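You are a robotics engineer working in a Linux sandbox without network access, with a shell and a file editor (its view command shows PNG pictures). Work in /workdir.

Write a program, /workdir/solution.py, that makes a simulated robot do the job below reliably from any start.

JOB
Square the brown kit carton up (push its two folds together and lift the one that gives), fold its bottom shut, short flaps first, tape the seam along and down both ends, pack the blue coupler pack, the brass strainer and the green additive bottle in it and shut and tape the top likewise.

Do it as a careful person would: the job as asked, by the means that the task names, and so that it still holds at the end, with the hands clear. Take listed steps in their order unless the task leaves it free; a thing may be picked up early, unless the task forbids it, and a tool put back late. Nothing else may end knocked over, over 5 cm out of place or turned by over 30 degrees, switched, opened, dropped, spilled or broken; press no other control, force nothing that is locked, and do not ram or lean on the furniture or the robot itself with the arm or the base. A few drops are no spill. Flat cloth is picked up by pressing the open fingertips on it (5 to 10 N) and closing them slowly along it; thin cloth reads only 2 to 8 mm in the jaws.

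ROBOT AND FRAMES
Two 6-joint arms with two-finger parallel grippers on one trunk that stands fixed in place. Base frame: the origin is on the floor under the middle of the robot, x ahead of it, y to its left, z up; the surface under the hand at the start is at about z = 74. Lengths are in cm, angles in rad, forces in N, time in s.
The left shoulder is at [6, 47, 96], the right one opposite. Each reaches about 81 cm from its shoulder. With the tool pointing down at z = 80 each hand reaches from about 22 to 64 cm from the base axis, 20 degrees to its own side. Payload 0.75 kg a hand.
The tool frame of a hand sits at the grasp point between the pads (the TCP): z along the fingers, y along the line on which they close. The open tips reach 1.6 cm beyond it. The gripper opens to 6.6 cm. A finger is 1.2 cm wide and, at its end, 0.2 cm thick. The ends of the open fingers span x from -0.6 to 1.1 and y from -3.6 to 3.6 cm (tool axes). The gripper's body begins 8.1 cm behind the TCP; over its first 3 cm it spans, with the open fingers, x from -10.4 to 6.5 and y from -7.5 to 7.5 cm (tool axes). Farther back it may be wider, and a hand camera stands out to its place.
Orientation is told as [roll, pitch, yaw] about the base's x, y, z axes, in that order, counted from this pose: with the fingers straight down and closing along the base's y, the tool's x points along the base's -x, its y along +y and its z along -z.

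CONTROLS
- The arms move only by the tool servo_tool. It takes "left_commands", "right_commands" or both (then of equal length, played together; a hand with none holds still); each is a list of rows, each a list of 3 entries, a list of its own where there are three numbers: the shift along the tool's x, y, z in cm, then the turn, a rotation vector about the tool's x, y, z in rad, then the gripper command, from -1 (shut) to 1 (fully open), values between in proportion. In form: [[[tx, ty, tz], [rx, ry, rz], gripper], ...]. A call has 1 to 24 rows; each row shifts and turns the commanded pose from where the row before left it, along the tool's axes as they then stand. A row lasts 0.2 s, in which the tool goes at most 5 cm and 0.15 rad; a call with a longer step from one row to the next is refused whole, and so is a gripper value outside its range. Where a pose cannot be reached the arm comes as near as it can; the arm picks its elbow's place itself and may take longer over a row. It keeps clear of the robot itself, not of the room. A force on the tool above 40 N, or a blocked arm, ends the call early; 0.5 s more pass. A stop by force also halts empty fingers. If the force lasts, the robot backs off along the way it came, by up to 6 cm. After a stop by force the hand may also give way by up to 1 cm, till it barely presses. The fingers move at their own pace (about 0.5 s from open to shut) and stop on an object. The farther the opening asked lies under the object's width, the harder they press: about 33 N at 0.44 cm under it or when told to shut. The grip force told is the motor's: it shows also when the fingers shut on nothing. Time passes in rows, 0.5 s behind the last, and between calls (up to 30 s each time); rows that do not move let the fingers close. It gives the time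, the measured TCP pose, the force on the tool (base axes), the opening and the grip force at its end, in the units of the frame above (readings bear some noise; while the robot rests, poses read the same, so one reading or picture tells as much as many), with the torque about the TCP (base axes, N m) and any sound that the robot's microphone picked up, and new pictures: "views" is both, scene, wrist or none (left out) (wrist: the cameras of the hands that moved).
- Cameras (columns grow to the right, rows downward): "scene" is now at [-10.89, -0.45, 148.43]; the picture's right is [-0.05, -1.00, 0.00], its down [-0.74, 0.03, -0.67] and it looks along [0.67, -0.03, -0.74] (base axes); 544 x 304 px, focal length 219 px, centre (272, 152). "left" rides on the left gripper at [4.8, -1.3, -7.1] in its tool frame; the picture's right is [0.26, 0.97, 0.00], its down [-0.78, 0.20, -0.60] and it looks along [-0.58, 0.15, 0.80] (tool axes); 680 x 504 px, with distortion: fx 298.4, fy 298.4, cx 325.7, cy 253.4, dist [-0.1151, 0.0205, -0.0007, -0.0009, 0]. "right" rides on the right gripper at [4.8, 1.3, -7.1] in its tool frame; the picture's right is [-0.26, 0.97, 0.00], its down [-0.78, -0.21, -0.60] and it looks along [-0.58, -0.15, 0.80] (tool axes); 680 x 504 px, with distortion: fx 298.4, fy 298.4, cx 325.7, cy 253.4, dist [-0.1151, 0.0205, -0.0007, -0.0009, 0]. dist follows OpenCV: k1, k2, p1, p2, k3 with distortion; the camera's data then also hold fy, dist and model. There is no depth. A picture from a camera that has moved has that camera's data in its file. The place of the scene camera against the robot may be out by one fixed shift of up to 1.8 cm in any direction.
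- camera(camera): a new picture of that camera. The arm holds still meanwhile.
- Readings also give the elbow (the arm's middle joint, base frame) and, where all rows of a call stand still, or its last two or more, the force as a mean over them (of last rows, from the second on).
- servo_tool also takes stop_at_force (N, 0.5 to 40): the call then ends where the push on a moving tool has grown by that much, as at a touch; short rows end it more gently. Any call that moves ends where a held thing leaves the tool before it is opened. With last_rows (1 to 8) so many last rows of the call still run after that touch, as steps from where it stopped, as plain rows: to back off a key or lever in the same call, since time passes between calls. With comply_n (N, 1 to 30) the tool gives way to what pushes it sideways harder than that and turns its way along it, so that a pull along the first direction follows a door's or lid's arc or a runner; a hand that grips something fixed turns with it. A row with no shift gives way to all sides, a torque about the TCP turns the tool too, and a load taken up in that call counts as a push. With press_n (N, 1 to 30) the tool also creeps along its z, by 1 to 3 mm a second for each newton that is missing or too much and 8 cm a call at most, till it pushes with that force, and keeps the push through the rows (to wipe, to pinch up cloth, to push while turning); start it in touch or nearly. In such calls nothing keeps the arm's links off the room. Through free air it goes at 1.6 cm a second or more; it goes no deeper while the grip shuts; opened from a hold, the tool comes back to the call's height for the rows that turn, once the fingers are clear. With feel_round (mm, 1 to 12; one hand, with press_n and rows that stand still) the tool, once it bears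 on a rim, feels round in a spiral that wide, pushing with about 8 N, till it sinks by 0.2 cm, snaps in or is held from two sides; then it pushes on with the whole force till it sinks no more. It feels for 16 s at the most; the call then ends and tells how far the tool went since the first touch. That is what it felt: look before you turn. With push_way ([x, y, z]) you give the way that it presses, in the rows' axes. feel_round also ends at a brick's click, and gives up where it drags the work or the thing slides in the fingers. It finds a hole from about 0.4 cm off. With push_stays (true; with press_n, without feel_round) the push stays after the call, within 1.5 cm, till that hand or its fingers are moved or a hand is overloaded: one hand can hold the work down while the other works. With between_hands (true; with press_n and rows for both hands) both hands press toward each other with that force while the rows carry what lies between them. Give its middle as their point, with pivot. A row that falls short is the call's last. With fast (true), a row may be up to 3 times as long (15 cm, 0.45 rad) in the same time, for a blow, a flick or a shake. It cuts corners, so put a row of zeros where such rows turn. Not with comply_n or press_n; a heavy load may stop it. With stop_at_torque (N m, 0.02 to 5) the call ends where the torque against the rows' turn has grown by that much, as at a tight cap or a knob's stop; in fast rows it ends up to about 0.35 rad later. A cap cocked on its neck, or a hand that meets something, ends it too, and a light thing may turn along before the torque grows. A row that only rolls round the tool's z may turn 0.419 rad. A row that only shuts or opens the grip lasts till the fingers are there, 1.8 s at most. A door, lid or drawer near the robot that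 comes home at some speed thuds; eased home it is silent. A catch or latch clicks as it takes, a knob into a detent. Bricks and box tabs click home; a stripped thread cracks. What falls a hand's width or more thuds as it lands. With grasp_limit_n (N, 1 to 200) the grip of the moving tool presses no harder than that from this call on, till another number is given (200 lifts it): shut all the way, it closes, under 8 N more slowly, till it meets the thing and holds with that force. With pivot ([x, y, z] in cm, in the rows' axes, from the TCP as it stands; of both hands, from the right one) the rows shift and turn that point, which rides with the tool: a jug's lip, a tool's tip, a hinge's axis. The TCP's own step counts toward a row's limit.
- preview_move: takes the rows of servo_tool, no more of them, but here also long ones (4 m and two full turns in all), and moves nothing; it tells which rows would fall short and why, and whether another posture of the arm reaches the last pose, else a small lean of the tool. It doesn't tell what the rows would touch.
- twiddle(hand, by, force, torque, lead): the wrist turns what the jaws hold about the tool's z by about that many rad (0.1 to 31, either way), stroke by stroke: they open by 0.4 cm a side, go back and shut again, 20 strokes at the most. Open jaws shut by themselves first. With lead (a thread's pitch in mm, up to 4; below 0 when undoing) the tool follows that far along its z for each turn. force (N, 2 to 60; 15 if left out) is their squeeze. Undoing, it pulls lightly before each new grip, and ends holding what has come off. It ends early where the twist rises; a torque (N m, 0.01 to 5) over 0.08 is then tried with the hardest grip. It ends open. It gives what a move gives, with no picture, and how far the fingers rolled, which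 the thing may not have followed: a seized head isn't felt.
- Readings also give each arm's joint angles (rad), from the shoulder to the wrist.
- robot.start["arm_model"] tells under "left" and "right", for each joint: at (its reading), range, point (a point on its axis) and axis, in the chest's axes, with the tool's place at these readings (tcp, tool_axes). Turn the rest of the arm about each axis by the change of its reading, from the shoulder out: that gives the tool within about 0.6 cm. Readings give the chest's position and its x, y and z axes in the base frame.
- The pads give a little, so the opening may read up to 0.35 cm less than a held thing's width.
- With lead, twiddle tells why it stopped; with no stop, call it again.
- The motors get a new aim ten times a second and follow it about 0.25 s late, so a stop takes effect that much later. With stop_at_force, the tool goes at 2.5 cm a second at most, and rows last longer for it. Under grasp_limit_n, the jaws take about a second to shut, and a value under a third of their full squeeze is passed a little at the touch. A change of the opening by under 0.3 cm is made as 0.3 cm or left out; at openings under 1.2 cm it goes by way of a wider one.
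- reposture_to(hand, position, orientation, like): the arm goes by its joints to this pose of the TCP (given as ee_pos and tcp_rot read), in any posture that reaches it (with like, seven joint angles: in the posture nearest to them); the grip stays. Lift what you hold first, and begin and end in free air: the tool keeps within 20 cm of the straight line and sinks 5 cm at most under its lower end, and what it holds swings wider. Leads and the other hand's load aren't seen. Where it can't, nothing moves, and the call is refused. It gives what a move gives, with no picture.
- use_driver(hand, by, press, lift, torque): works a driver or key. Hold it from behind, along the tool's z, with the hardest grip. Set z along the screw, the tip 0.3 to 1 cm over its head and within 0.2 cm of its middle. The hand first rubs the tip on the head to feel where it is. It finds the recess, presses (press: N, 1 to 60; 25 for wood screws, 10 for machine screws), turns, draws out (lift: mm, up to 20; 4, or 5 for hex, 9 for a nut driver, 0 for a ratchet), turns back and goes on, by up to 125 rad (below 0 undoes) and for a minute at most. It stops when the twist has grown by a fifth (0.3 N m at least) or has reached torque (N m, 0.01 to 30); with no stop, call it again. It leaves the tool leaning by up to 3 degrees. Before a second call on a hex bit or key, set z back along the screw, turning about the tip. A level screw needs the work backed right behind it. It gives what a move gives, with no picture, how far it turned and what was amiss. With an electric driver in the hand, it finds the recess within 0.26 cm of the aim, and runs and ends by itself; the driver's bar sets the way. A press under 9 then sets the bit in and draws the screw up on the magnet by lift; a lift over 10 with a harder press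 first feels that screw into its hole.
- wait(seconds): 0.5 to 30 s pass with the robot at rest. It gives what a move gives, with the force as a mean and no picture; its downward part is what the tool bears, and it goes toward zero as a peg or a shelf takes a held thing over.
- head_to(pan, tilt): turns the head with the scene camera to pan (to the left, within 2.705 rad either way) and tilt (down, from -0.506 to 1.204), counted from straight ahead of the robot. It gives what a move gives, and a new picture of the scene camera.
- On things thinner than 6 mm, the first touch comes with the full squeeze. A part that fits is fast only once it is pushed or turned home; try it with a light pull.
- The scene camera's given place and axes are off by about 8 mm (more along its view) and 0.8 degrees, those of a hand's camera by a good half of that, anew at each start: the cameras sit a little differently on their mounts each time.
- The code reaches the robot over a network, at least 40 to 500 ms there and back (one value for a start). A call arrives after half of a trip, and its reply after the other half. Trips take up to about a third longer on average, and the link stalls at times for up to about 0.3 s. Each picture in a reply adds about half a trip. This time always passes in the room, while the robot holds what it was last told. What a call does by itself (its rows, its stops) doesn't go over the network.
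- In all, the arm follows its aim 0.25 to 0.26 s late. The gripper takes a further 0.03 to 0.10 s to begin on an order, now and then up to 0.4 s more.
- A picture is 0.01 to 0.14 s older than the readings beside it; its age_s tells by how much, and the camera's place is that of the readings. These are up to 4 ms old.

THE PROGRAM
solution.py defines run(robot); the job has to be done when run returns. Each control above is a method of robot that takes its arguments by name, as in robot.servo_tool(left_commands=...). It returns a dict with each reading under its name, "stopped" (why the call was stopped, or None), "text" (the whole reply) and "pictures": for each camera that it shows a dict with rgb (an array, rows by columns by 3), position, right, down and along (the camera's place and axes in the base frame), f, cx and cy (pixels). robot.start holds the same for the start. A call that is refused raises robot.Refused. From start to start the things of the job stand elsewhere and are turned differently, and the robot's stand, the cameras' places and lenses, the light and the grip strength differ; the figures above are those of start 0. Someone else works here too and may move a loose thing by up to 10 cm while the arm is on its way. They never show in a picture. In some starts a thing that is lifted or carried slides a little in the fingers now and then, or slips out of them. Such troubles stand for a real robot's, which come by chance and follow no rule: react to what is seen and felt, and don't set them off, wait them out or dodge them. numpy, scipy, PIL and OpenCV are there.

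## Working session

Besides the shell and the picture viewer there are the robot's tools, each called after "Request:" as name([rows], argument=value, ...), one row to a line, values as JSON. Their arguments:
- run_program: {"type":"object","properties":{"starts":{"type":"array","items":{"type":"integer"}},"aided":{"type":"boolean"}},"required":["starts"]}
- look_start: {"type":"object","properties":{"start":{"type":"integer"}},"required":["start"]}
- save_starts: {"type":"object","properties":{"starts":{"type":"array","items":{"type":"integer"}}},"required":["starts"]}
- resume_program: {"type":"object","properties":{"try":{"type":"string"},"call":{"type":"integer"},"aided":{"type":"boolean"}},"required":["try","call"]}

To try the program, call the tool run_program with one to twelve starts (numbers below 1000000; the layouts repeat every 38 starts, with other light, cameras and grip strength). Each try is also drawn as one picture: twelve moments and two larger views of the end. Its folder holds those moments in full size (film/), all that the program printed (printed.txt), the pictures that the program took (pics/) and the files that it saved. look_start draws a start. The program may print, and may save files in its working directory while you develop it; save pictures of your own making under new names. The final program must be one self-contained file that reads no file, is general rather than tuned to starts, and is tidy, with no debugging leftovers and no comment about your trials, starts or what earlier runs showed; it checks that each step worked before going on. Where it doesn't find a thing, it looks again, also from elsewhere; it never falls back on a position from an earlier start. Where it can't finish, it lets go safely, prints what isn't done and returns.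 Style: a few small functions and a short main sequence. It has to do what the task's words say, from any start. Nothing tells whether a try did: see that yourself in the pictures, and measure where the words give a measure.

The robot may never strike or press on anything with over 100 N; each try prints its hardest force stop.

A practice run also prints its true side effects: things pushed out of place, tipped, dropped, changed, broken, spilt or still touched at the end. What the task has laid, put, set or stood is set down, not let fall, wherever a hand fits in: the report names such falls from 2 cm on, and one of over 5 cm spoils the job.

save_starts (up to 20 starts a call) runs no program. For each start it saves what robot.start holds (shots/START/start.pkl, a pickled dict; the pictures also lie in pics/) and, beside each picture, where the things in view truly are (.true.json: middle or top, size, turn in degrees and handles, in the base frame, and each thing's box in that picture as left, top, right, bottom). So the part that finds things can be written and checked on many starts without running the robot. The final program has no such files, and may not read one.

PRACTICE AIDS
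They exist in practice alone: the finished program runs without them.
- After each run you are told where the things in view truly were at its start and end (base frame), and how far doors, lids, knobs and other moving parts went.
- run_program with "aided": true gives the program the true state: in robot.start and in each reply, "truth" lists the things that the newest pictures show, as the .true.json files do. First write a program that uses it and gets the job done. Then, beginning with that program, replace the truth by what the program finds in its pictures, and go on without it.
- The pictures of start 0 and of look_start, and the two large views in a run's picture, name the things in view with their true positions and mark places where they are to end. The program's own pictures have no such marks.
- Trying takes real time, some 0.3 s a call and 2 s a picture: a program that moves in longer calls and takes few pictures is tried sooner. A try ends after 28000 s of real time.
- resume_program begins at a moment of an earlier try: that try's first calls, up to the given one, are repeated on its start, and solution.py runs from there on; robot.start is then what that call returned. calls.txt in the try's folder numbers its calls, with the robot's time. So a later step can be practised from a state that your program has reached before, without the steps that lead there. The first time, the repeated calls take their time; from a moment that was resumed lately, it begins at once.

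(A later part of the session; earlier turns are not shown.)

```bash
cd /workdir && cat dev/kin.py dev/vis.py
```

```text
import itertools
import numpy as np
from numpy.linalg import inv
from scipy.ndimage import map_coordinates
import cv2
from scipy.spatial.transform import Rotation

TABLE = 74.0
SIDE = {'left': 1.0, 'right': -1.0}
X, Y, Z = np.eye(3)
DOWN = np.diag([-1.0, 1.0, -1.0])
UPPER, BEND, FORE, HAND = 30.585, 0.196, 30.0, 19.97
LOW = np.array([-3.05, -1.81, 0.035, -3.05, -1.83, -3.05])
HIGH = np.array([3.05, 1.22, 3.10, 3.05, 2.19, 3.05])


def turn(axis, angle):
    """Rotation matrix about a unit axis."""
    return cv2.Rodrigues(np.asarray(axis, float) * float(angle))[0]


def rotvec(R):
    return Rotation.from_matrix(R).as_rotvec()


def unit(v):
    return np.asarray(v, float) / np.linalg.norm(v)


def wrap(a, period=2 * np.pi):
    return (a + period / 2) % period - period / 2


def frame(p, R=np.eye(3)):
    T = np.eye(4)
    T[:3, :3], T[:3, 3] = R, p
    return T


def chain(hand, q):
    """The joints' points and axes, and the tool frame, at the joint angles q."""
    s = -SIDE[hand]
    shoulder = np.array([6.0, -47.0 * s, 96.0])
    A = turn(Z, s * q[0])
    B = A @ turn(Y, q[1] + q[2])
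    C = B @ turn(Z, s * q[3]) @ turn(Y, q[4])
    elbow = shoulder + A @ turn(Y, q[1] + BEND)[:, 2] * UPPER
    wrist = elbow + B[:, 2] * FORE
    return (np.array([shoulder, shoulder, elbow, wrist, wrist, wrist]),
            np.array([s * Z, A[:, 1], A[:, 1], s * B[:, 2], C[:, 1], s * C[:, 2]]),
            frame(wrist + C[:, 2] * HAND, C @ turn(Z, s * q[5])))


def forward(hand, q):
    return chain(hand, q)[2]


def torques(hand, q, loads):
    """Joint torques (N m) of forces (base axes) that act at points of the tool frame."""
    points, axes, T = chain(hand, q)
    return sum((np.cross(T[:3] @ np.r_[at, 1] - points, force) * axes).sum(1) for at, force in loads) / 100


def own_weight(hand, q):
    points, axes, _ = chain(hand, q)
    elbow, wrist = (points[2:4] - points[0]) @ np.cross(axes[1], Z)
    links = [0, 0.0916 * elbow + 0.0368 * wrist, 0.0368 * (wrist - elbow), 0, 0, 0]
    return torques(hand, q, [([-1.5, 0, -11], -7.84 * Z)]) + links


def postures(hand, T):
    """The two elbow-up joint vectors that give the tool frame T; none if it is too far."""
    s = -SIDE[hand]
    w = T[:3, 3] - HAND * T[:3, 2] - [6.0, -47.0 * s, 96.0]
    d = np.linalg.norm(w)
    if not 12 < d < UPPER + FORE - 0.1:
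        return []
    yaw = np.arctan2(w[1], w[0])
    upper = np.arccos(w[2] / d) - np.arccos((UPPER ** 2 + d * d - FORE ** 2) / (2 * UPPER * d))
    fore = np.arccos(w[2] / d) + np.arccos((FORE ** 2 + d * d - UPPER ** 2) / (2 * FORE * d))
    M = (turn(Z, yaw) @ turn(Y, fore)).T @ T[:3, :3]
    a, b = np.arctan2(M[1, 2], M[0, 2]), np.arccos(np.clip(M[2, 2], -1, 1))
    c = np.arctan2(M[2, 1], -M[2, 0])
    arm = [s * yaw, upper - BEND, fore - upper + BEND]
    return [np.array(arm + [s * a, b, s * c]),
            np.array(arm + [wrap(s * a + np.pi), -b, wrap(s * c + np.pi)])]


def inverse(hand, T, near):
    options = postures(hand, T)
    return min(options, key=lambda q: np.abs(q - near).sum()) if options else None


def tool(p, along, closing):
    """Tool frame at p with the fingers along one direction, closing nearest to another."""
    z = unit(along)
    y = unit(np.asarray(closing, float) - z * np.dot(closing, z))
    return frame(p, np.column_stack([np.cross(y, z), y, z]))


def blend(A, B, t):
    return frame(A[:3, 3] + t * (B[:3, 3] - A[:3, 3]), A[:3, :3] @ turn(rotvec(A[:3, :3].T @ B[:3, :3]), t))


# ---------------------------------------------------------------- pictures

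def carry(T, points):
    return np.asarray(points, float) @ T[:3, :3].T + T[:3, 3]


def nudge(x):
    """Frame from a shift and a rotation vector."""
    return frame(x[:3], turn(x[3:6], 1))


def joint_error(hand, q, cal):
    """True less read joint angles: fixed offsets, and a shoulder that bends under the arm."""
    return cal[6:12] + cal[12] * own_weight(hand, q) * np.eye(6)[1]


def true_pose(hand, q, cal):
    return forward(hand, q + joint_error(hand, q, cal))


class View:
    """One picture, its lens, and the colour maps that the searches run on."""

    def __init__(self, name, picture, q):
        self.name, self.q, self.rgb = name, q, picture['rgb']
        self.stated = frame(picture['position'], np.array([picture[k] for k in ('right', 'down', 'along')]).T)
        self.pose = self.stated
        self.mount = None if q is None else inv(forward(name, q)) @ self.stated
        self.focal = np.array([picture['f'], picture.get('fy', picture['f'])])
        self.centre = np.array([picture['cx'], picture['cy']]) - 0.5
        self.dist = np.array(picture.get('dist', np.zeros(5)), float)
        smooth = cv2.GaussianBlur(self.rgb.astype(np.float32), (0, 0), 0.8)
        flat = smooth[::4, ::4].reshape(-1, 3)
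        white = np.median(flat[flat.min(1) >= np.percentile(flat.min(1), 92)], axis=0)
        if np.ptp(white) > 0.25 * white.max():
            white = np.full(3, white.max())
        self.colour = smooth / white
        r, g, b = self.colour.transpose(2, 0, 1)
        self.bright = self.colour.max(2)
        self.brown = (r - b) / (r + b + 0.15)

    def correct(self, cal):
        """Take the camera's pose from a calibration."""
        c = cal[self.name]
        self.pose = self.stated @ nudge(c) if self.q is None else true_pose(self.name, self.q, c) @ self.mount @ nudge(c)
        return self

    def pixels(self, points):
        d = (np.asarray(points, float) - self.pose[:3, 3]) @ self.pose[:3, :3]
        xy = d[..., :2] / np.maximum(d[..., 2:], 0.1)
        r = np.minimum((xy ** 2).sum(-1, keepdims=True), 4.0)
        k1, k2, p1, p2, _ = self.dist
        skew = np.array([p2, p1])
        return (xy * (1 + k1 * r + k2 * r * r + 2 * (xy @ skew)[..., None]) + r * skew) * self.focal + self.centre

    def rays(self, pixels):
        xy = (np.asarray(pixels, float).reshape(-1, 1, 2) - self.centre) / self.focal
        xy = cv2.undistortPointsIter(xy, np.eye(3), self.dist, None, None, (cv2.TERM_CRITERIA_COUNT, 20, 0))[:, 0]
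        return np.column_stack([xy, np.ones(len(xy))]) @ self.pose[:3, :3].T

    def on_level(self, pixels, z):
        rays = self.rays(pixels)
        return self.pose[:3, 3] + rays * ((z - self.pose[2, 3]) / np.minimum(rays[:, 2:], -1e-3))


def sample(image, pixels):
    return map_coordinates(image, [pixels[..., 1], pixels[..., 0]], order=1, cval=np.nan)


def first_hit(eye, points, frames, halves):
    """Share of the way from the eye to each point at which the first box is met."""
    back = inv(frames)
    start = (back[:, :3, :3] @ eye + back[:, :3, 3])[:, None]
    way = (points - eye) @ back[:, :3, :3].transpose(0, 2, 1) + 1e-9
    a, b = (-halves[:, None] - start) / way, (halves[:, None] - start) / way
    enter, leave = np.minimum(a, b).max(2), np.maximum(a, b).min(2)
    return np.where((enter < leave) & (enter > 0), enter, np.inf).min(0)


def outline(view, frames, halves, step=1.0):
    """Points on the silhouette of a set of boxes: box index, place in the box, pixel, outward normal."""
    eye, found = view.pose[:3, 3], []
    for i, (T, h) in enumerate(zip(frames, halves)):
        c = carry(inv(T), eye)
        for a, s, t in itertools.product(range(3), (-1, 1), (-1, 1)):
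            corner, along = np.roll([0, s, t], a), np.eye(3)[a]
            if h[a] > 0.6 and np.count_nonzero(corner * c > h) == 1:
                p = corner * h + np.linspace(0.4 - h[a], h[a] - 0.4, int(2 * h[a] / step) + 1)[:, None] * along
                out = unit(np.cross(along, p[0] - c))
                out = T[:3, :3] @ out * np.sign(out @ corner)
                found.append((np.full(len(p), i), p, carry(T, p), np.tile(out, (len(p), 1))))
    index, local, world, out = (np.concatenate(v) for v in zip(*found))
    out *= np.linalg.norm(world - eye, axis=1, keepdims=True) / view.focal[0]
    free = (world - eye) @ view.pose[:3, 2] > 2
    for gap in (0.3, 2.0, 5.0):
        free &= np.isinf(first_hit(eye, world + gap * out, frames, halves))
    pixel = view.pixels(world[free])
    tangent = view.pixels(world[free] + 0.01 * np.cross(out[free], world[free] - eye)) - pixel
    normal = tangent[:, ::-1] * [-1, 1] / np.linalg.norm(tangent, axis=1, keepdims=True)
    return index[free], local[free], pixel, normal


def brown_edges(view, pixel, normal, reach):
    """Where brown ends along each normal, and which of these edges are clear."""
    steps = np.arange(-reach - 3, reach + 3.1)
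    line = pixel[:, None] + steps[:, None] * normal[:, None]
    brown, bright = sample(view.brown, line), sample(view.bright, line)
    blue = sample(view.colour[..., 2], line)
    drop = np.nan_to_num(brown[:, :-4] - brown[:, 4:])
    clear = (drop > 0.055) & (brown[:, :-4] > 0.09) & (brown[:, 4:] < 0.11) & (bright[:, 4:] > 0.42)
    score = np.nan_to_num(blue[:, 3:-1] - blue[:, 1:-3])
    best = np.clip((score * clear * (1 - 0.5 * np.abs(steps[2:-2]) / (reach + 1))).argmax(1), 1, score.shape[1] - 2)
    rows = np.arange(len(pixel))
    a, b, c = (score[rows, best + k] for k in (-1, 0, 1))
    offset = steps[best + 2] + np.clip(0.5 * (a - c) / np.minimum(a - 2 * b + c, -1e-6), -0.5, 0.5)
    return pixel + offset[:, None] * normal, clear[rows, best] & (b > 0.03) & (b >= np.maximum(a, c))


def match(view, model, reach, edges=brown_edges):
    index, local, pixel, normal = outline(view, *model)
    seen, good = edges(view, pixel, normal, reach)
    return index[good], local[good], seen[good], normal[good]


def misfit(view, frames, matches):
    index, local, seen, normal = matches
    world = np.einsum('nij,nj->ni', frames[index, :3, :3], local) + frames[index, :3, 3]
    return ((view.pixels(world) - seen) * normal).sum(1)


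def settle(residual, x, prior, spread, noise, rounds=3):
    """Robust Gauss-Newton steps on pixel residuals, with a Gaussian prior."""
    x = np.array(x, float)
    for _ in range(rounds):
        r = residual(x)
        J = np.column_stack([(residual(x + d * 1e-3) - r) * 1e3 for d in np.diag(spread)])
        w = 0.15 / (noise ** 2 + r ** 2)
        x -= spread * np.linalg.solve(J.T @ (J * w[:, None]) + np.eye(len(x)), J.T @ (w * r) + (x - prior) / spread)
    return x


# ---------------------------------------------------------------- the carton's shape

LENGTH, WIDTH, DEPTH, BOARD, FLAP = 22.0, 15.0, 10.0, 0.36, 7.6
LYING = np.column_stack([X, -Z, Y])


def carton(T, angle=np.pi / 2, bottom=np.zeros(4), top=np.zeros(4)):
    """The twelve boards of the carton. Its frame has x along the seam and z from bottom to top;
    the walls are counted -x, -y, +x, +y, and a flap's angle grows as it is folded in."""
    slant = WIDTH / 2 * np.array([np.cos(angle), -np.sin(angle), 0])
    corners = [s * LENGTH / 2 * X + t * slant for s, t in ((-1, -1), (-1, 1), (1, 1), (1, -1), (-1, -1))]
    frames, halves = [], []
    for i, (a, b) in enumerate(zip(corners, corners[1:])):
        half, height = np.linalg.norm(b - a) / 2, DEPTH / 2 + BOARD * (0.5 + i % 2)
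        R = turn(Z, np.arctan2(b[1] - a[1], b[0] - a[0]))
        wall = T @ frame((a + b) / 2 - R[:, 1] * BOARD / 2, R)
        frames.append(wall)
        halves.append([half, BOARD / 2, height])
        for end, fold in ((-1, bottom[i]), (1, top[i])):
            frames.append(wall @ frame(end * height * Z, turn(X, -end * fold)) @ frame(end * FLAP / 2 * Z))
            halves.append([half - SLOT[i % 2], BOARD / 2, FLAP / 2])
    return np.array(frames), np.array(halves)

SLOT = (0.35, 0.35)


def lying(x, y, yaw, angle):
    """Frame of the carton on its long wall; x, y is the middle of that wall."""
    return frame([x, y, TABLE + BOARD], turn(Z, yaw)) @ frame(WIDTH / 2 * np.array([np.cos(angle), 0, np.sin(angle)]), LYING)
```

```bash
cd /workdir && cat dev/mot.py dev/cal.py
```

```text
# ---------------------------------------------------------------- motion

FRICTION = np.array([0.003, 0.017, 0.009, 0.003, 0.0055, 0.004])
SAG = np.array([0, 0.0033, 0.0018, 0.013, 0.011, 0])
GIVE = np.array([0.007, 0.004, 0.004, 0.0113, 0.008, 0.09])
TIP = np.array([0.3, 0, 1.6])
HULL = np.array([[x, s * y, z] for s in (-1, 1) for x, y, z in (
    (0.3, 3.6, 1.6), (2.7, 5.7, -4), (-2.7, 5.7, -4), (1.6, 7.5, -8), (-1.6, 7.5, -8), (6.4, 2.2, -8),
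    (-10.2, 2.2, -9.8), (-11.2, 2.2, -12), (3, 3, -21), (-3, 3, -21))])
REST = np.array([0.1, -0.25, 1.85, 0, 1.3, 0])


class Stuck(Exception):
    """A step of the job can't be done."""


class Rig:
    """The robot, with its calibration and with moves to true poses in the base frame."""

    def __init__(self, robot):
        self.robot, self.reply = robot, robot.start
        self.cal = {'scene': np.zeros(6), 'left': np.zeros(13), 'right': np.zeros(13)}
        self.aim = {h: self.read_pose(h) for h in SIDE}
        self.goal = {h: self.joints(h) for h in SIDE}
        self.lead = {h: np.zeros(6) for h in SIDE}
        self.grip = {h: 1.0 for h in SIDE}
        self.push = {h: np.zeros(3) for h in SIDE}
        self.point = {h: TIP for h in SIDE}
        self.load = {h: [] for h in SIDE}
        self.hull = {h: HULL for h in SIDE}
        self.tall = None
        self.heard = ''

    def anchor(self, *hands):
        """Command the present poses outright, so that the commanded poses are known."""
        for hand in hands:
            self.relax(hand)
            q = self.goal[hand] - SAG * own_weight(hand, self.goal[hand])
            T = self.aim[hand] = forward(hand, q)
            try:
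                self.reply = self.robot.reposture_to(hand=hand, position=T[:3, 3].tolist(), like=np.insert(q, 2, 0).tolist(),
                                                     orientation=Rotation.from_matrix(T[:3, :3] @ DOWN).as_euler('xyz').tolist())
            except self.robot.Refused:
                self.aim[hand] = self.read_pose(hand)

    def read_pose(self, hand):
        return frame(self.reply[hand + '_ee_pos'], Rotation.from_euler('xyz', self.reply[hand + '_tcp_rot']).as_matrix() @ DOWN)

    def joints(self, hand):
        return np.delete(self.reply[hand + '_joint angles'], 2)

    def pose(self, hand):
        return true_pose(hand, self.joints(hand), self.cal[hand])

    def target(self, hand):
        return true_pose(hand, self.goal[hand], self.cal[hand])

    def views(self):
        return [View(n, p, self.joints(n) if n in SIDE else None).correct(self.cal) for n, p in self.reply['pictures'].items()]

    def look(self, name):
        picture = self.robot.camera(camera=name)['pictures'][name]
        return View(name, picture, self.joints(name) if name in SIDE else None).correct(self.cal)

    def solve(self, hand, T, near):
        q = inverse(hand, T, near)
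        if q is None:
            raise Stuck('the %s hand cannot reach %s' % (hand, T[:3, 3].round(1)))
        return np.clip(q - joint_error(hand, q, self.cal[hand]), LOW, HIGH)

    def track(self, hand, q, stop):
        """Joint vectors on the way to a stop: straight to a frame, or by the joints to a joint vector."""
        if stop.ndim == 1:
            return np.linspace(q, stop, 13)
        start, path = true_pose(hand, q, self.cal[hand]), [q]
        for t in np.linspace(0, 1, 13)[1:]:
            path.append(self.solve(hand, blend(start, stop, t), path[-1]))

    def plan(self, stops, speed):
        """One joint vector a row for each hand; the hands pass their stops together."""
        paths = {h: [self.goal[h]] for h in stops}
        for k in range(max(map(len, stops.values()))):
            for h, s in stops.items():
                paths[h].extend(self.track(h, paths[h][-1], s[min(k, len(s) - 1)])[1:])
        cost = 1e-6
        for h, path in paths.items():
            T = np.array([forward(h, q) for q in path])
            D = inv(T[:-1]) @ T[1:]
            cost = np.maximum.reduce([cost + np.zeros(len(D)), np.linalg.norm(D[:, :3, 3], axis=1) / (0.2 * speed),
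                                      np.linalg.norm(rotvec(D[:, :3, :3]), axis=1) / min(0.11, 0.012 * speed),
                                      np.abs(np.diff(path, axis=0)).max(1) / 0.15])
        clock = np.r_[0, np.cumsum(cost)]
        ticks = np.linspace(0, clock[-1], int(np.ceil(clock[-1])) + 1)[1:]
        return {h: np.column_stack([np.interp(ticks, clock, j) for j in np.transpose(p)]) for h, p in paths.items()}

    def rows(self, hand, path, pushes):
        """Servo rows along a joint path, led by what friction, weight and the wanted push hold back."""
        rows = []
        for q, self.push[hand] in zip(path, pushes):
            step = q - self.goal[hand]
            most = np.minimum(10 * np.abs(step), 1.3 * FRICTION)
            self.lead[hand] = self.lead[hand] + np.clip(np.sign(step) * FRICTION - self.lead[hand], -most, most)
            strain = GIVE * torques(hand, q, [(self.point[hand], self.push[hand])] + self.load[hand]) - SAG * own_weight(hand, q)
            D = inv(self.aim[hand]) @ forward(hand, np.clip(q + self.lead[hand] + strain, LOW, HIGH))
            shift, spin = D[:3, 3], rotvec(D[:3, :3])
            shift, spin = shift / max(1, np.linalg.norm(shift) / 4.95), spin / max(1, np.linalg.norm(spin) / 0.149)
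            self.goal[hand], self.aim[hand] = q, self.aim[hand] @ nudge(np.r_[shift, spin])
            rows.append([shift.tolist(), spin.tolist(), float(self.grip[hand])])
        return rows

    def attempt(self, left=None, right=None, speed=18.0, views='none', rest=0, push=None, **options):
        """Move one or both hands through their stops. False if the robot stopped on the way."""
        stops = {h: s if isinstance(s, list) else [s] for h, s in (('left', left), ('right', right)) if s is not None}
        paths = {h: np.vstack([p] + [p[-1]] * rest) for h, p in self.plan(stops, speed).items()}
        count = len(next(iter(paths.values())))
        share = np.minimum(np.arange(1, count + 1) / (count - rest), 1)[:, None]
        pushes = {h: self.push[h] * (1 - share) + (push or self.push).get(h, self.push[h]) * share for h in stops}
        self.heard = ''
        for k in range(0, count, 24):
            commands = {h + '_commands': self.rows(h, p[k:k + 24], pushes[h][k:k + 24]) for h, p in paths.items()}
            self.reply = self.robot.servo_tool(views=views if k + 24 >= count else 'none', **commands, **options)
            self.heard += self.reply.get('heard', '')
            if self.reply['stopped'] or any('out of reach' in key for key in self.reply):
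                self.anchor(*stops)
                return False
        return True

    def move(self, **motion):
        if not self.attempt(**motion):
            raise Stuck('an arm was stopped on its way')

    def floor(self, points):
        """The height under which a travelling hand might meet something."""
        x = points[:, 0]
        height = np.maximum(np.where(x < 22, 13.0, 9.5), np.minimum(1.6 * (x - 58), 30) * (np.abs(points[:, 1] + 20) < 38))
        if self.tall is not None:
            height = np.maximum(height, 21.5 * (np.linalg.norm(points[:, :2] - self.tall, axis=1) < 20))
        return TABLE + height

    def clear_path(self, hand, end):
        """Joint vectors to the end: over everything on the table, and off the other arm's side."""
        def hull(q):
            return carry(true_pose(hand, q, self.cal[hand]), self.hull[hand])
        path = np.linspace(self.goal[hand], end, 13)
        inmost = min(4, *((SIDE[hand] * hull(q)[:, 1]).min() - 1 for q in path[[0, -1]]))
        lift = np.zeros(len(path))
        for k, q in enumerate(path):
            while (SIDE[hand] * hull(q)[:, 1]).min() < inmost:
                q[0] -= 0.02
            while lift[k] < 1 and (lambda p: (p[:, 2] < self.floor(p)).any())(hull(q - lift[k] * np.eye(6)[1])):
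                lift[k] += 0.02
        path[:, 1] -= np.minimum(np.maximum.accumulate(lift), np.maximum.accumulate(lift[::-1])[::-1])
        return [*path, end]

    def travel(self, speed=22.0, views='none', **ways):
        """Take hands through free air to joint vectors, or to the first frames of the ways that they are to follow."""
        ends = {h: self.posture(h, w) if isinstance(w, list) else w for h, w in ways.items()}
        self.move(speed=speed, views=views, rest=int(views != 'none'), **{h: self.clear_path(h, q) for h, q in ends.items()})
        for h, q in ends.items():
            if np.abs(self.joints(h) - q).max() > 1.5:
                raise Stuck('the %s wrist took another posture' % h)

    def posture(self, hand, way):
        """The joint vector at the first frame from which the whole way is followed best."""
        def cost(q):
            path = [q]
            for T in way[1:]:
                path.extend(self.track(hand, path[-1], T))
            pinched = np.maximum(0.12 - np.minimum(path - LOW, HIGH - path), 0).max(0).sum()
            return 200 * pinched + np.abs(q - self.goal[hand]).sum() + np.abs(q[3:]).sum() / 2
        options = [self.solve(hand, way[0], q) for q in postures(hand, way[0]) or [self.goal[hand]]]
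        return min(options, key=cost)

    def trim(self, *hands, within=0.15):
        """Work off what friction and load have left of the last move."""
        for _ in range(3):
            off = [h for h in hands if np.linalg.norm((self.pose(h) - self.target(h))[:3, 3]) > within]
            if not off:
                break
            for h in off:
                error = self.goal[h] - self.joints(h)
                pull = np.where(error * self.lead[h] < 0, np.sign(error) * FRICTION * 0.8, self.lead[h] + error)
                self.lead[h] = np.where(np.abs(error) > 0.0015, pull, self.lead[h])
            self.move(rest=1, **{h: self.goal[h] for h in off})

    def relax(self, *hands):
        """Stop pressing: aim at where the hands are."""
        for h in hands:
            self.goal[h], self.lead[h], self.push[h] = self.joints(h), np.zeros(6), np.zeros(3)

    def jaws(self, force=200, **openings):
        """Set the openings in cm and wait for the fingers."""
        self.grip.update({h: w / 3.3 - 1 for h, w in openings.items()})
        return self.attempt(rest=3, grasp_limit_n=force, **{h: self.goal[h] for h in openings})

    def width(self, hand):
        return self.reply[hand + '_grip_width']


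def tips(p, along, camera):
    """Tool frame with the fingertips at p, pointing along one direction, the camera toward another."""
    return tool(p, along, np.cross(along, camera)) @ frame(-TIP)


def eased(hand, T, reach=58.5):
    """The tool frame leant about its fingertips toward the shoulder till the arm reaches it."""
    shoulder, tip = np.array([6.0, 47.0 * SIDE[hand], 96.0]), carry(T, TIP)
    for _ in range(60):
        if np.linalg.norm(carry(T, -HAND * Z) - shoulder) < reach:
            break
        T = frame(tip, turn(unit(np.cross(T[:3, 2], tip - shoulder)), 0.02)) @ frame(-tip) @ T
    return T


def gaze(hand, eye, target, roll):
    """Tool frame that puts the hand's camera at eye, with the target seen just clear of the fingers."""
    camera = np.array([4.8, -1.3 * SIDE[hand], -7.1])
    line = tool(camera, [-0.2, 0.05 * SIDE[hand], 1], Y)
    return tool(eye, np.subtract(target, eye), Y) @ frame(0, turn(Z, roll)) @ inv(line)


# ---------------------------------------------------------------- calibration

FLAT = 0.035
ARM_SPREAD = np.r_[[0.4] * 3, [0.008] * 3, 0.02, 0.015, 0.015, 0.05, 0.03, 0.04, 0.001]
SURVEY = {'left': [((25, 13, 113), 0.7), ((49, 20, 105), 1.8), ((37, 38, 100), -0.7), ((49, 40, 113), -0.7), ((34, 18, 113), -1.4)],
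          'right': [((49, -42, 104), -1.9), ((26, -21, 106), -0.5), ((25, -27, 105), 1.2), ((33, -50, 102), 2.1), ((51, -43, 104), 0.9)]}


def plan_view(view, image, z, cell=0.5):
    """A picture's map laid flat at a height, with the base x and y of its cells."""
    x, y = np.meshgrid(np.arange(10, 85, cell), np.arange(-85, 65, cell), indexing='ij')
    return sample(image, view.pixels(np.dstack([x, y, np.full_like(x, z)]))), x, y


def find_flat(view):
    """Rough x, y and yaw of the flat carton, or None."""
    brown, x, y = plan_view(view, np.where(view.brown > 0.09, 1.0, -1.0) * (view.bright > 0.4), TABLE + 0.8)
    brown, best = np.nan_to_num(brown), (0.45, None)
    grid = np.dstack(np.meshgrid(*[np.arange(-28, 28.1, 0.5)] * 2, indexing='ij'))
    for yaw in np.radians(np.arange(-150, -29, 2)):
        beyond = (np.abs(grid @ turn(Z, yaw)[:2, :2]) - [18.5, 13.1]).max(2)
        kernel = (beyond < 0) - 0.5 * ((beyond > 0) & (beyond < 2))
        score = cv2.filter2D(brown, -1, kernel / np.abs(kernel).sum(), borderType=cv2.BORDER_CONSTANT)
        k = score.argmax()
        if score.flat[k] > best[0]:
            best = score.flat[k], np.array([x.flat[k] - 7.5 * np.cos(yaw), y.flat[k] - 7.5 * np.sin(yaw), yaw])
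    return best[1]


def adjust(views, place):
    """Fit joint offsets, camera mounts and the flat carton's place to its outline in all views."""
    def unpack(x):
        return {'scene': x[3:9], 'left': x[9:22], 'right': x[22:35]}, carton(lying(*x[:3], FLAT), FLAT)

    def residual(x):
        cal, (frames, _) = unpack(x)
        return np.concatenate([misfit(v.correct(cal), frames, m) for v, m in zip(views, matches)])

    x = prior = np.r_[place, np.zeros(32)]
    spread = np.r_[3, 3, 0.1, [1.5] * 3, [0.015] * 3, ARM_SPREAD, ARM_SPREAD]
    for reach in (60, 45, 30, 18, 10, 6, 4):
        cal, model = unpack(x)
        matches = [match(v.correct(cal), model, reach if v.name in SIDE else reach // 4 + 2) for v in views]
        x = settle(residual, x, prior, spread, reach / 7, rounds=2)
    return unpack(x)[0], x[:3], np.count_nonzero(np.abs(residual(x)) < 1.5) / len(views)


def calibrate(rig):
    """Look at the flat carton from several postures to learn the arms' true poses; gives its place."""
    rig.anchor(*SIDE)
    rig.reply = rig.robot.head_to(pan=-0.1, tilt=0.88)
    place = find_flat(rig.views()[0])
    for _ in range(3):
        middle = [42, -15, TABLE] if place is None else lying(*place, FLAT)[:3, 3]
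        middle, views = np.clip(middle, [31, -34, 0], [54, -2, 99]), []
        for k in range(5):
            rig.move(views='wrist', rest=1, speed=22, **{h: postures(h, gaze(h, SURVEY[h][k][0], middle, SURVEY[h][k][1]))[0] for h in SIDE})
            views += rig.views()
        views.append(rig.look('scene'))
        before, place = place, find_flat(views[-1])
        if before is not None and place is not None and np.abs(place - before).max() < 1.2:
            cal, fitted, support = adjust(views, place)
            print('support', support)
            if support > 45:
                rig.cal = cal
                return fitted
    raise Stuck('the flat carton was not found')
```

```bash
cd /workdir && cat mk dev/dbg.py dev/off.py dev/g0.py dev/e24.py dev/dry.py dev/see.py dev/film.py
```

```text
#!/usr/bin/env python3
import sys,glob,pickle,base64,py_compile,os
os.chdir('/workdir'); a=sys.argv[1:]; res='RESUME=None\n'
if a and a[0]=='-r':
    d=glob.glob('runs/%03d_*'%int(a[1]))[0]; n=int(a[2]); a=a[3:]
    e=[e for e in pickle.load(open(d+'/log.pkl','rb')) if e.get('n')==n][0]
    res='RESUME=%r\n'%base64.b64encode(pickle.dumps((n,e['rig']))); print('resume',d,n)
base=open('dev/BASE').read().split()
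open('solution.py','w').write(''.join(open(f'dev/{f}.py').read() for f in base+a)+res+open('dev/dbg.py').read())
py_compile.compile('solution.py',doraise=True)
if sys.argv[1:2]==['-r'] and not os.environ.get('NODRY'): sys.stdout.flush(); os.system('python3 dev/dry.py %s %s | tail -25'%tuple(sys.argv[2:4]))
import pickle
np.set_printoptions(suppress=True,linewidth=200,precision=2)
class Spy:
    def __init__(s,robot):
        s.r=robot; s.start=robot.start; s.Refused=robot.Refused; s.log=[dict(name='start',r=robot.start)]; s.truth={}; s.rig=None; s.n=0
        s.note(robot.start)
    def note(s,r):
        for t in r.get('truth',[]): s.truth[t['name'].replace('brown kit carton ','')]=dict(t,n=s.n)
    def __getattr__(s,name):
        def f(**kw):
            r=getattr(s.r,name)(**kw); s.n+=1; s.note(r)
            import copy
            st=None if s.rig is None else copy.deepcopy({k:v for k,v in vars(s.rig).items() if k not in('robot','reply')})
            s.log.append(dict(name=name,kw=kw,r=r,rig=st,n=s.n))
            if r.get('stopped'): print('  STOPPED',s.n,r['stopped'])
            for k,v in r.items():
                if not any(w in k for w in ['ee_pos','tcp_rot','force','torque','grip_width','joint','elbow','chest','head','truth','pictures','text','stopped','heard','taken','stops so far']) and k!='t': print('  MSG',s.n,k,v)
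            return r
        return f
    def box(s,dx=(.5,0,0)):
        t=max((s.truth[k] for k in('left wall','back wall') if k in s.truth),key=lambda t:t['n']+.5*('back' in t['name']))
        back='back' in t['name']; a=np.radians(180-t['now'] if back else t['now']); z=-unit(t['axis']); d=np.subtract(t['pivot'],t['centre']); d=unit(d-z*(d@z))
        sl=7.5*np.array([np.cos(a),-np.sin(a),0]); piv=sl+(11 if back else -11)*X; dl=unit(piv-carton(np.eye(4),a)[0][3 if back else 0][:3,3])
        R=np.column_stack([d,np.cross(z,d),z])@np.column_stack([dl,np.cross(Z,dl),Z]).T
        return frame(t['pivot']-R@piv+dx,R)
    def save(s): pickle.dump(s.log,open('log.pkl','wb'))
    def state(s,tag=''):
        o=[]
        for k,t in s.truth.items():
            if t['n']!=s.n: continue
            if 'now' in t and (abs(t['now'])<1 or k=='back wall'): continue
            if 'now' in t: o.append(''.join(w[:2] if i==0 else w[0] for i,w in enumerate(k.split()[:2]))+'=%d'%t['now'])
            elif k=='brown kit carton' or (k=='red tape gun' and t['tilt']+abs(t['yaw']-5)>0): o.append('%s%s y%d t%d'%(k[-3:],t['centre'],t['yaw'],t['tilt']))
        r=s.rig.reply
        print(s.n,tag,' '.join(sorted(o)),*['|%s %s e%s F%s w%.2f'%(h[0],s.rig.pose(h)[:3,3].round(1),(s.rig.pose(h)-s.rig.target(h))[:3,3].round(1),np.round(r[h+'_wrist_force']),r[h+'_grip_width']) for h in SIDE])
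def run(robot):
    spy=Spy(robot); rig=Rig(spy); spy.rig=rig
    if RESUME:
        import base64; spy.n,st=pickle.loads(base64.b64decode(RESUME)); vars(rig).update(st); spy.note(robot.start)
    try: main(rig,spy)
    except Exception:
        import traceback; print(traceback.format_exc()[-1500:])
    finally: spy.save()
# offline helpers
import os; os.environ["OPENBLAS_NUM_THREADS"]="1"
import pickle,json,sys,time,glob
for _f in open('/workdir/dev/BASE').read().split(): exec(open(f'/workdir/dev/{_f}.py').read())
np.set_printoptions(suppress=True,linewidth=200,precision=2)
def load(run):
    d=glob.glob(f'/workdir/runs/{int(run):03d}_*')[0]; return pickle.load(open(d+'/log.pkl','rb'))
def qq(r,h): return np.delete(np.array(r[h+'_joint angles']),2)
def allviews(L):
    out=[]; last=None
    for i,e in enumerate(L):
        r=e['r']
        if 'left_joint angles' in r: last=r
        for n,p in r.get('pictures',{}).items():
            v=View(n,p,qq(last,n) if n in SIDE else None); v.i=i; v.n=e.get('n',i); v.truth={t['name'].replace('brown kit carton ',''):t for t in r.get('truth',[])}; v.reply=last; out.append(v)
    return out
def dots(im,P,col,r=1):
    for p in P:
        if np.isfinite(p).all() and abs(p).max()<3000: cv2.circle(im,(int(round(p[0]*16)),int(round(p[1]*16))),r*16,col,-1,cv2.LINE_AA,4)
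def wire(im,v,frames,halves,col=(0,255,255)):
    for T,h in zip(frames,halves):
        for a,s,t in itertools.product(range(3),(-1,1),(-1,1)):
            p=np.roll([0,s,t],a)*h+np.linspace(-h[a],h[a],8)[:,None]*np.eye(3)[a]
            w=carry(T,p)
            if ((w-v.pose[:3,3])@v.pose[:3,2]>2).all(): cv2.polylines(im,[(v.pixels(w)*16).astype(np.int32)],False,col,1,cv2.LINE_AA,4)
def sheet(ims,cols,sc=1,out='/workdir/tmp/a.png'):
    H=max(i.shape[0] for i in ims);W=max(i.shape[1] for i in ims)
    ims=[np.pad(i,((0,H-i.shape[0]),(0,W-i.shape[1]),(0,0))) for i in ims]
    while len(ims)%cols: ims.append(ims[0]*0)
    cv2.imwrite(out,cv2.resize(np.vstack([np.hstack(ims[i:i+cols]) for i in range(0,len(ims),cols)]),None,fx=sc,fy=sc,interpolation=cv2.INTER_AREA))
def bgr(v): return v.rgb[:,:,::-1].copy()
grav=own_weight
def stand(spy):
    T=spy.box(); return frame([T[0,3],T[1,3],TABLE],turn(Z,wrap(np.arctan2(T[1,0],T[0,0])+.8,np.pi)-.8))
t=np.radians(40); H0=tool([-4.6,-1.65,-.9],[np.sin(t),0,-np.cos(t)],-Y)
def inhand(rig,spy):
    t=spy.truth['red tape gun']; c,h=carry(H0@inv(rig.pose('right')),np.array([t['centre'],t['handles'][0]])+[.5,0,0])
    print('inhand',c,h); return inv(frame(c,turn(Y,np.arctan2(h[2]-c[2],c[0]-h[0]))))@H0
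def main(rig,spy):
    p=calibrate(rig); t=spy.truth['back wall']; F=lying(*p,FLAT); print('flat',p,'err',carry(frame([p[0],p[1],74.9],turn(Z,p[2])),[26,0,0])-t['pivot'],np.degrees(wrap(p[2]-np.arctan2(t['axis'][1],t['axis'][0])-np.pi/2)))
    rig.travel(left=REST,right=REST,views='scene')
    g=spy.truth.get('red tape gun')
    if g:
        t=np.radians(36); T=frame(np.add(g['centre'],[0,0,10]),turn(Z,np.radians(5)))@tool([-4.6,-1.65,-.9],[np.sin(t),0,-np.cos(t)],-Y)
        rig.travel(right=[T],views='wrist')
        for dx in (0,1,2,3,4):
            D=inv(T)@frame([dx,0,-10])@T
            r=spy.preview_move(right_commands=[[D[:3,3].tolist(),[0,0,0],1]]); print(g['centre'][0]+dx,r['text'][:150])
            if g['centre'][0]>38: break
    for n in ('blue coupler pack','brass strainer','green additive bottle'):
        c=np.array(spy.truth[n]['centre']); d=unit(np.r_[c[:2]-[6,47],0])
        rig.travel(left=[eased('left',tips(np.r_[c[:2],TABLE+10],d*.4-Z,-d))],views='wrist')
# usage: dry.py RUN CALL : runs solution.py on a kinematic fake robot from that moment
exec(open('/workdir/dev/off.py').read())
import runpy,copy
L=load(sys.argv[1]); n=int(sys.argv[2]); e=[e for e in L if e.get('n',0)==n][0]
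pics={}
for f in L:
    if f.get('n',0)<=n: pics.update(f['r'].get('pictures',{}))
class Fake:
    class Refused(Exception): pass
    def __init__(s):
        s.start=s.r=dict(e['r']); s.q={h:qq(s.r,h) for h in SIDE}; s.aim=copy.deepcopy(e['rig']['aim']); s.cal=e['rig']['cal']; s.n=n
    def out(s,names):
        for h in SIDE:
            T=forward(h,s.q[h]); s.r[h+'_joint angles']=list(np.insert(s.q[h],2,0)); s.r[h+'_ee_pos']=list(T[:3,3]); s.r[h+'_tcp_rot']=list(Rotation.from_matrix(T[:3,:3]@DOWN).as_euler('xyz'))
        s.n+=1
        return dict(s.r,stopped=None,pictures={k:pics[k] for k in names if k in pics})
    def servo_tool(s,views='none',**k):
        for h in SIDE:
            w=set()
            for r in k.get(h+'_commands',[]):
                s.aim[h]=s.aim[h]@nudge(np.r_[r[0],r[1]]); q=inverse(h,s.aim[h],s.q[h])
                if q is None: w.add('far'); continue
                s.q[h]=q+SAG*own_weight(h,q); s.r[h+'_grip_width']=(r[2]+1)*3.3
                T=true_pose(h,s.q[h],s.cal[h]); P=carry(T,[[a,b,-8.1] for a,b in((-10.4,2),(-10.4,-2),(6.5,3),(6.5,-3),(2,7.5),(2,-7.5),(-2,7.5),(-2,-7.5))])
                if P[:,2].min()<74.5: w.add('table')
                if ((P[:,0]<20)&(P[:,2]<85)).any(): w.add('plate')
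                if ((q<LOW+.02)|(q>HIGH-.02)).any(): w.add('limit%s'%np.flatnonzero((q<LOW+.02)|(q>HIGH-.02)))
            if w: print('  WARN',s.n+1,h,w)
        return s.out({'none':[],'wrist':[h for h in SIDE if h+'_commands' in k],'scene':['scene'],'both':['scene']+[h for h in SIDE if h+'_commands' in k]}[views])
    def camera(s,camera): return s.out([camera])
    def head_to(s,**k): return s.out(['scene'])
    def wait(s,**k): return s.out([])
os.chdir('/workdir/tmp'); g=runpy.run_path('/workdir/solution.py')
if len(sys.argv)<4: g['Spy'].state=lambda *a:None
g['run'](Fake()); print('dry ok')
# usage: see.py run cols scale call:cam ...   (cam l/r/s; call alone = all cams); scene cropped+enlarged
exec(open('/workdir/dev/off.py').read())
L=load(sys.argv[1]); ims=[]
for a in sys.argv[4:]:
    n,_,c=a.partition(':')
    for e in L:
        if 'n' in e and (n=='' or e['n']==int(n)):
            for k,p in e['r'].get('pictures',{}).items():
                if c and k[0] not in c: continue
                im=p['rgb'][:,:,::-1].copy()
                if k=='scene':
                    v=View(k,p,None); u=v.pixels([42,float(os.environ.get('CY',-12)),86]); w=p['f']*float(os.environ.get('W',1.1))
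                    im=cv2.resize(cv2.getRectSubPix(im,(int(w),int(w*504/680)),tuple(u)),(680,504),interpolation=cv2.INTER_CUBIC)
                elif p['down'][2]>0: im=im[::-1,::-1].copy()
                cv2.putText(im,f"{e.get('n')}{k[0]}",(3,24),0,.9,(0,255,255),2); ims.append(im)
sheet(ims,int(sys.argv[2]),float(sys.argv[3]))
# usage: film.py run cols scale idx...  (crops the film frames)
exec(open('/workdir/dev/off.py').read())
d=glob.glob('/workdir/runs/%03d_*'%int(sys.argv[1]))[0]; F=sorted(glob.glob(d+'/film/*.png')); ims=[]
for i in (map(int,sys.argv[4:]) if sys.argv[4:] else range(len(F))):
    im=cv2.imread(F[i]); h,w=im.shape[:2]; im=cv2.resize(im[int(.05*h):int(.8*h),int(.2*w):int(.8*w)],(680,476),interpolation=cv2.INTER_CUBIC); cv2.putText(im,F[i].split('/')[-1][:-4],(3,24),0,.9,(0,255,255),2); ims.append(im)
sheet(ims,int(sys.argv[2]),float(sys.argv[3]))
```

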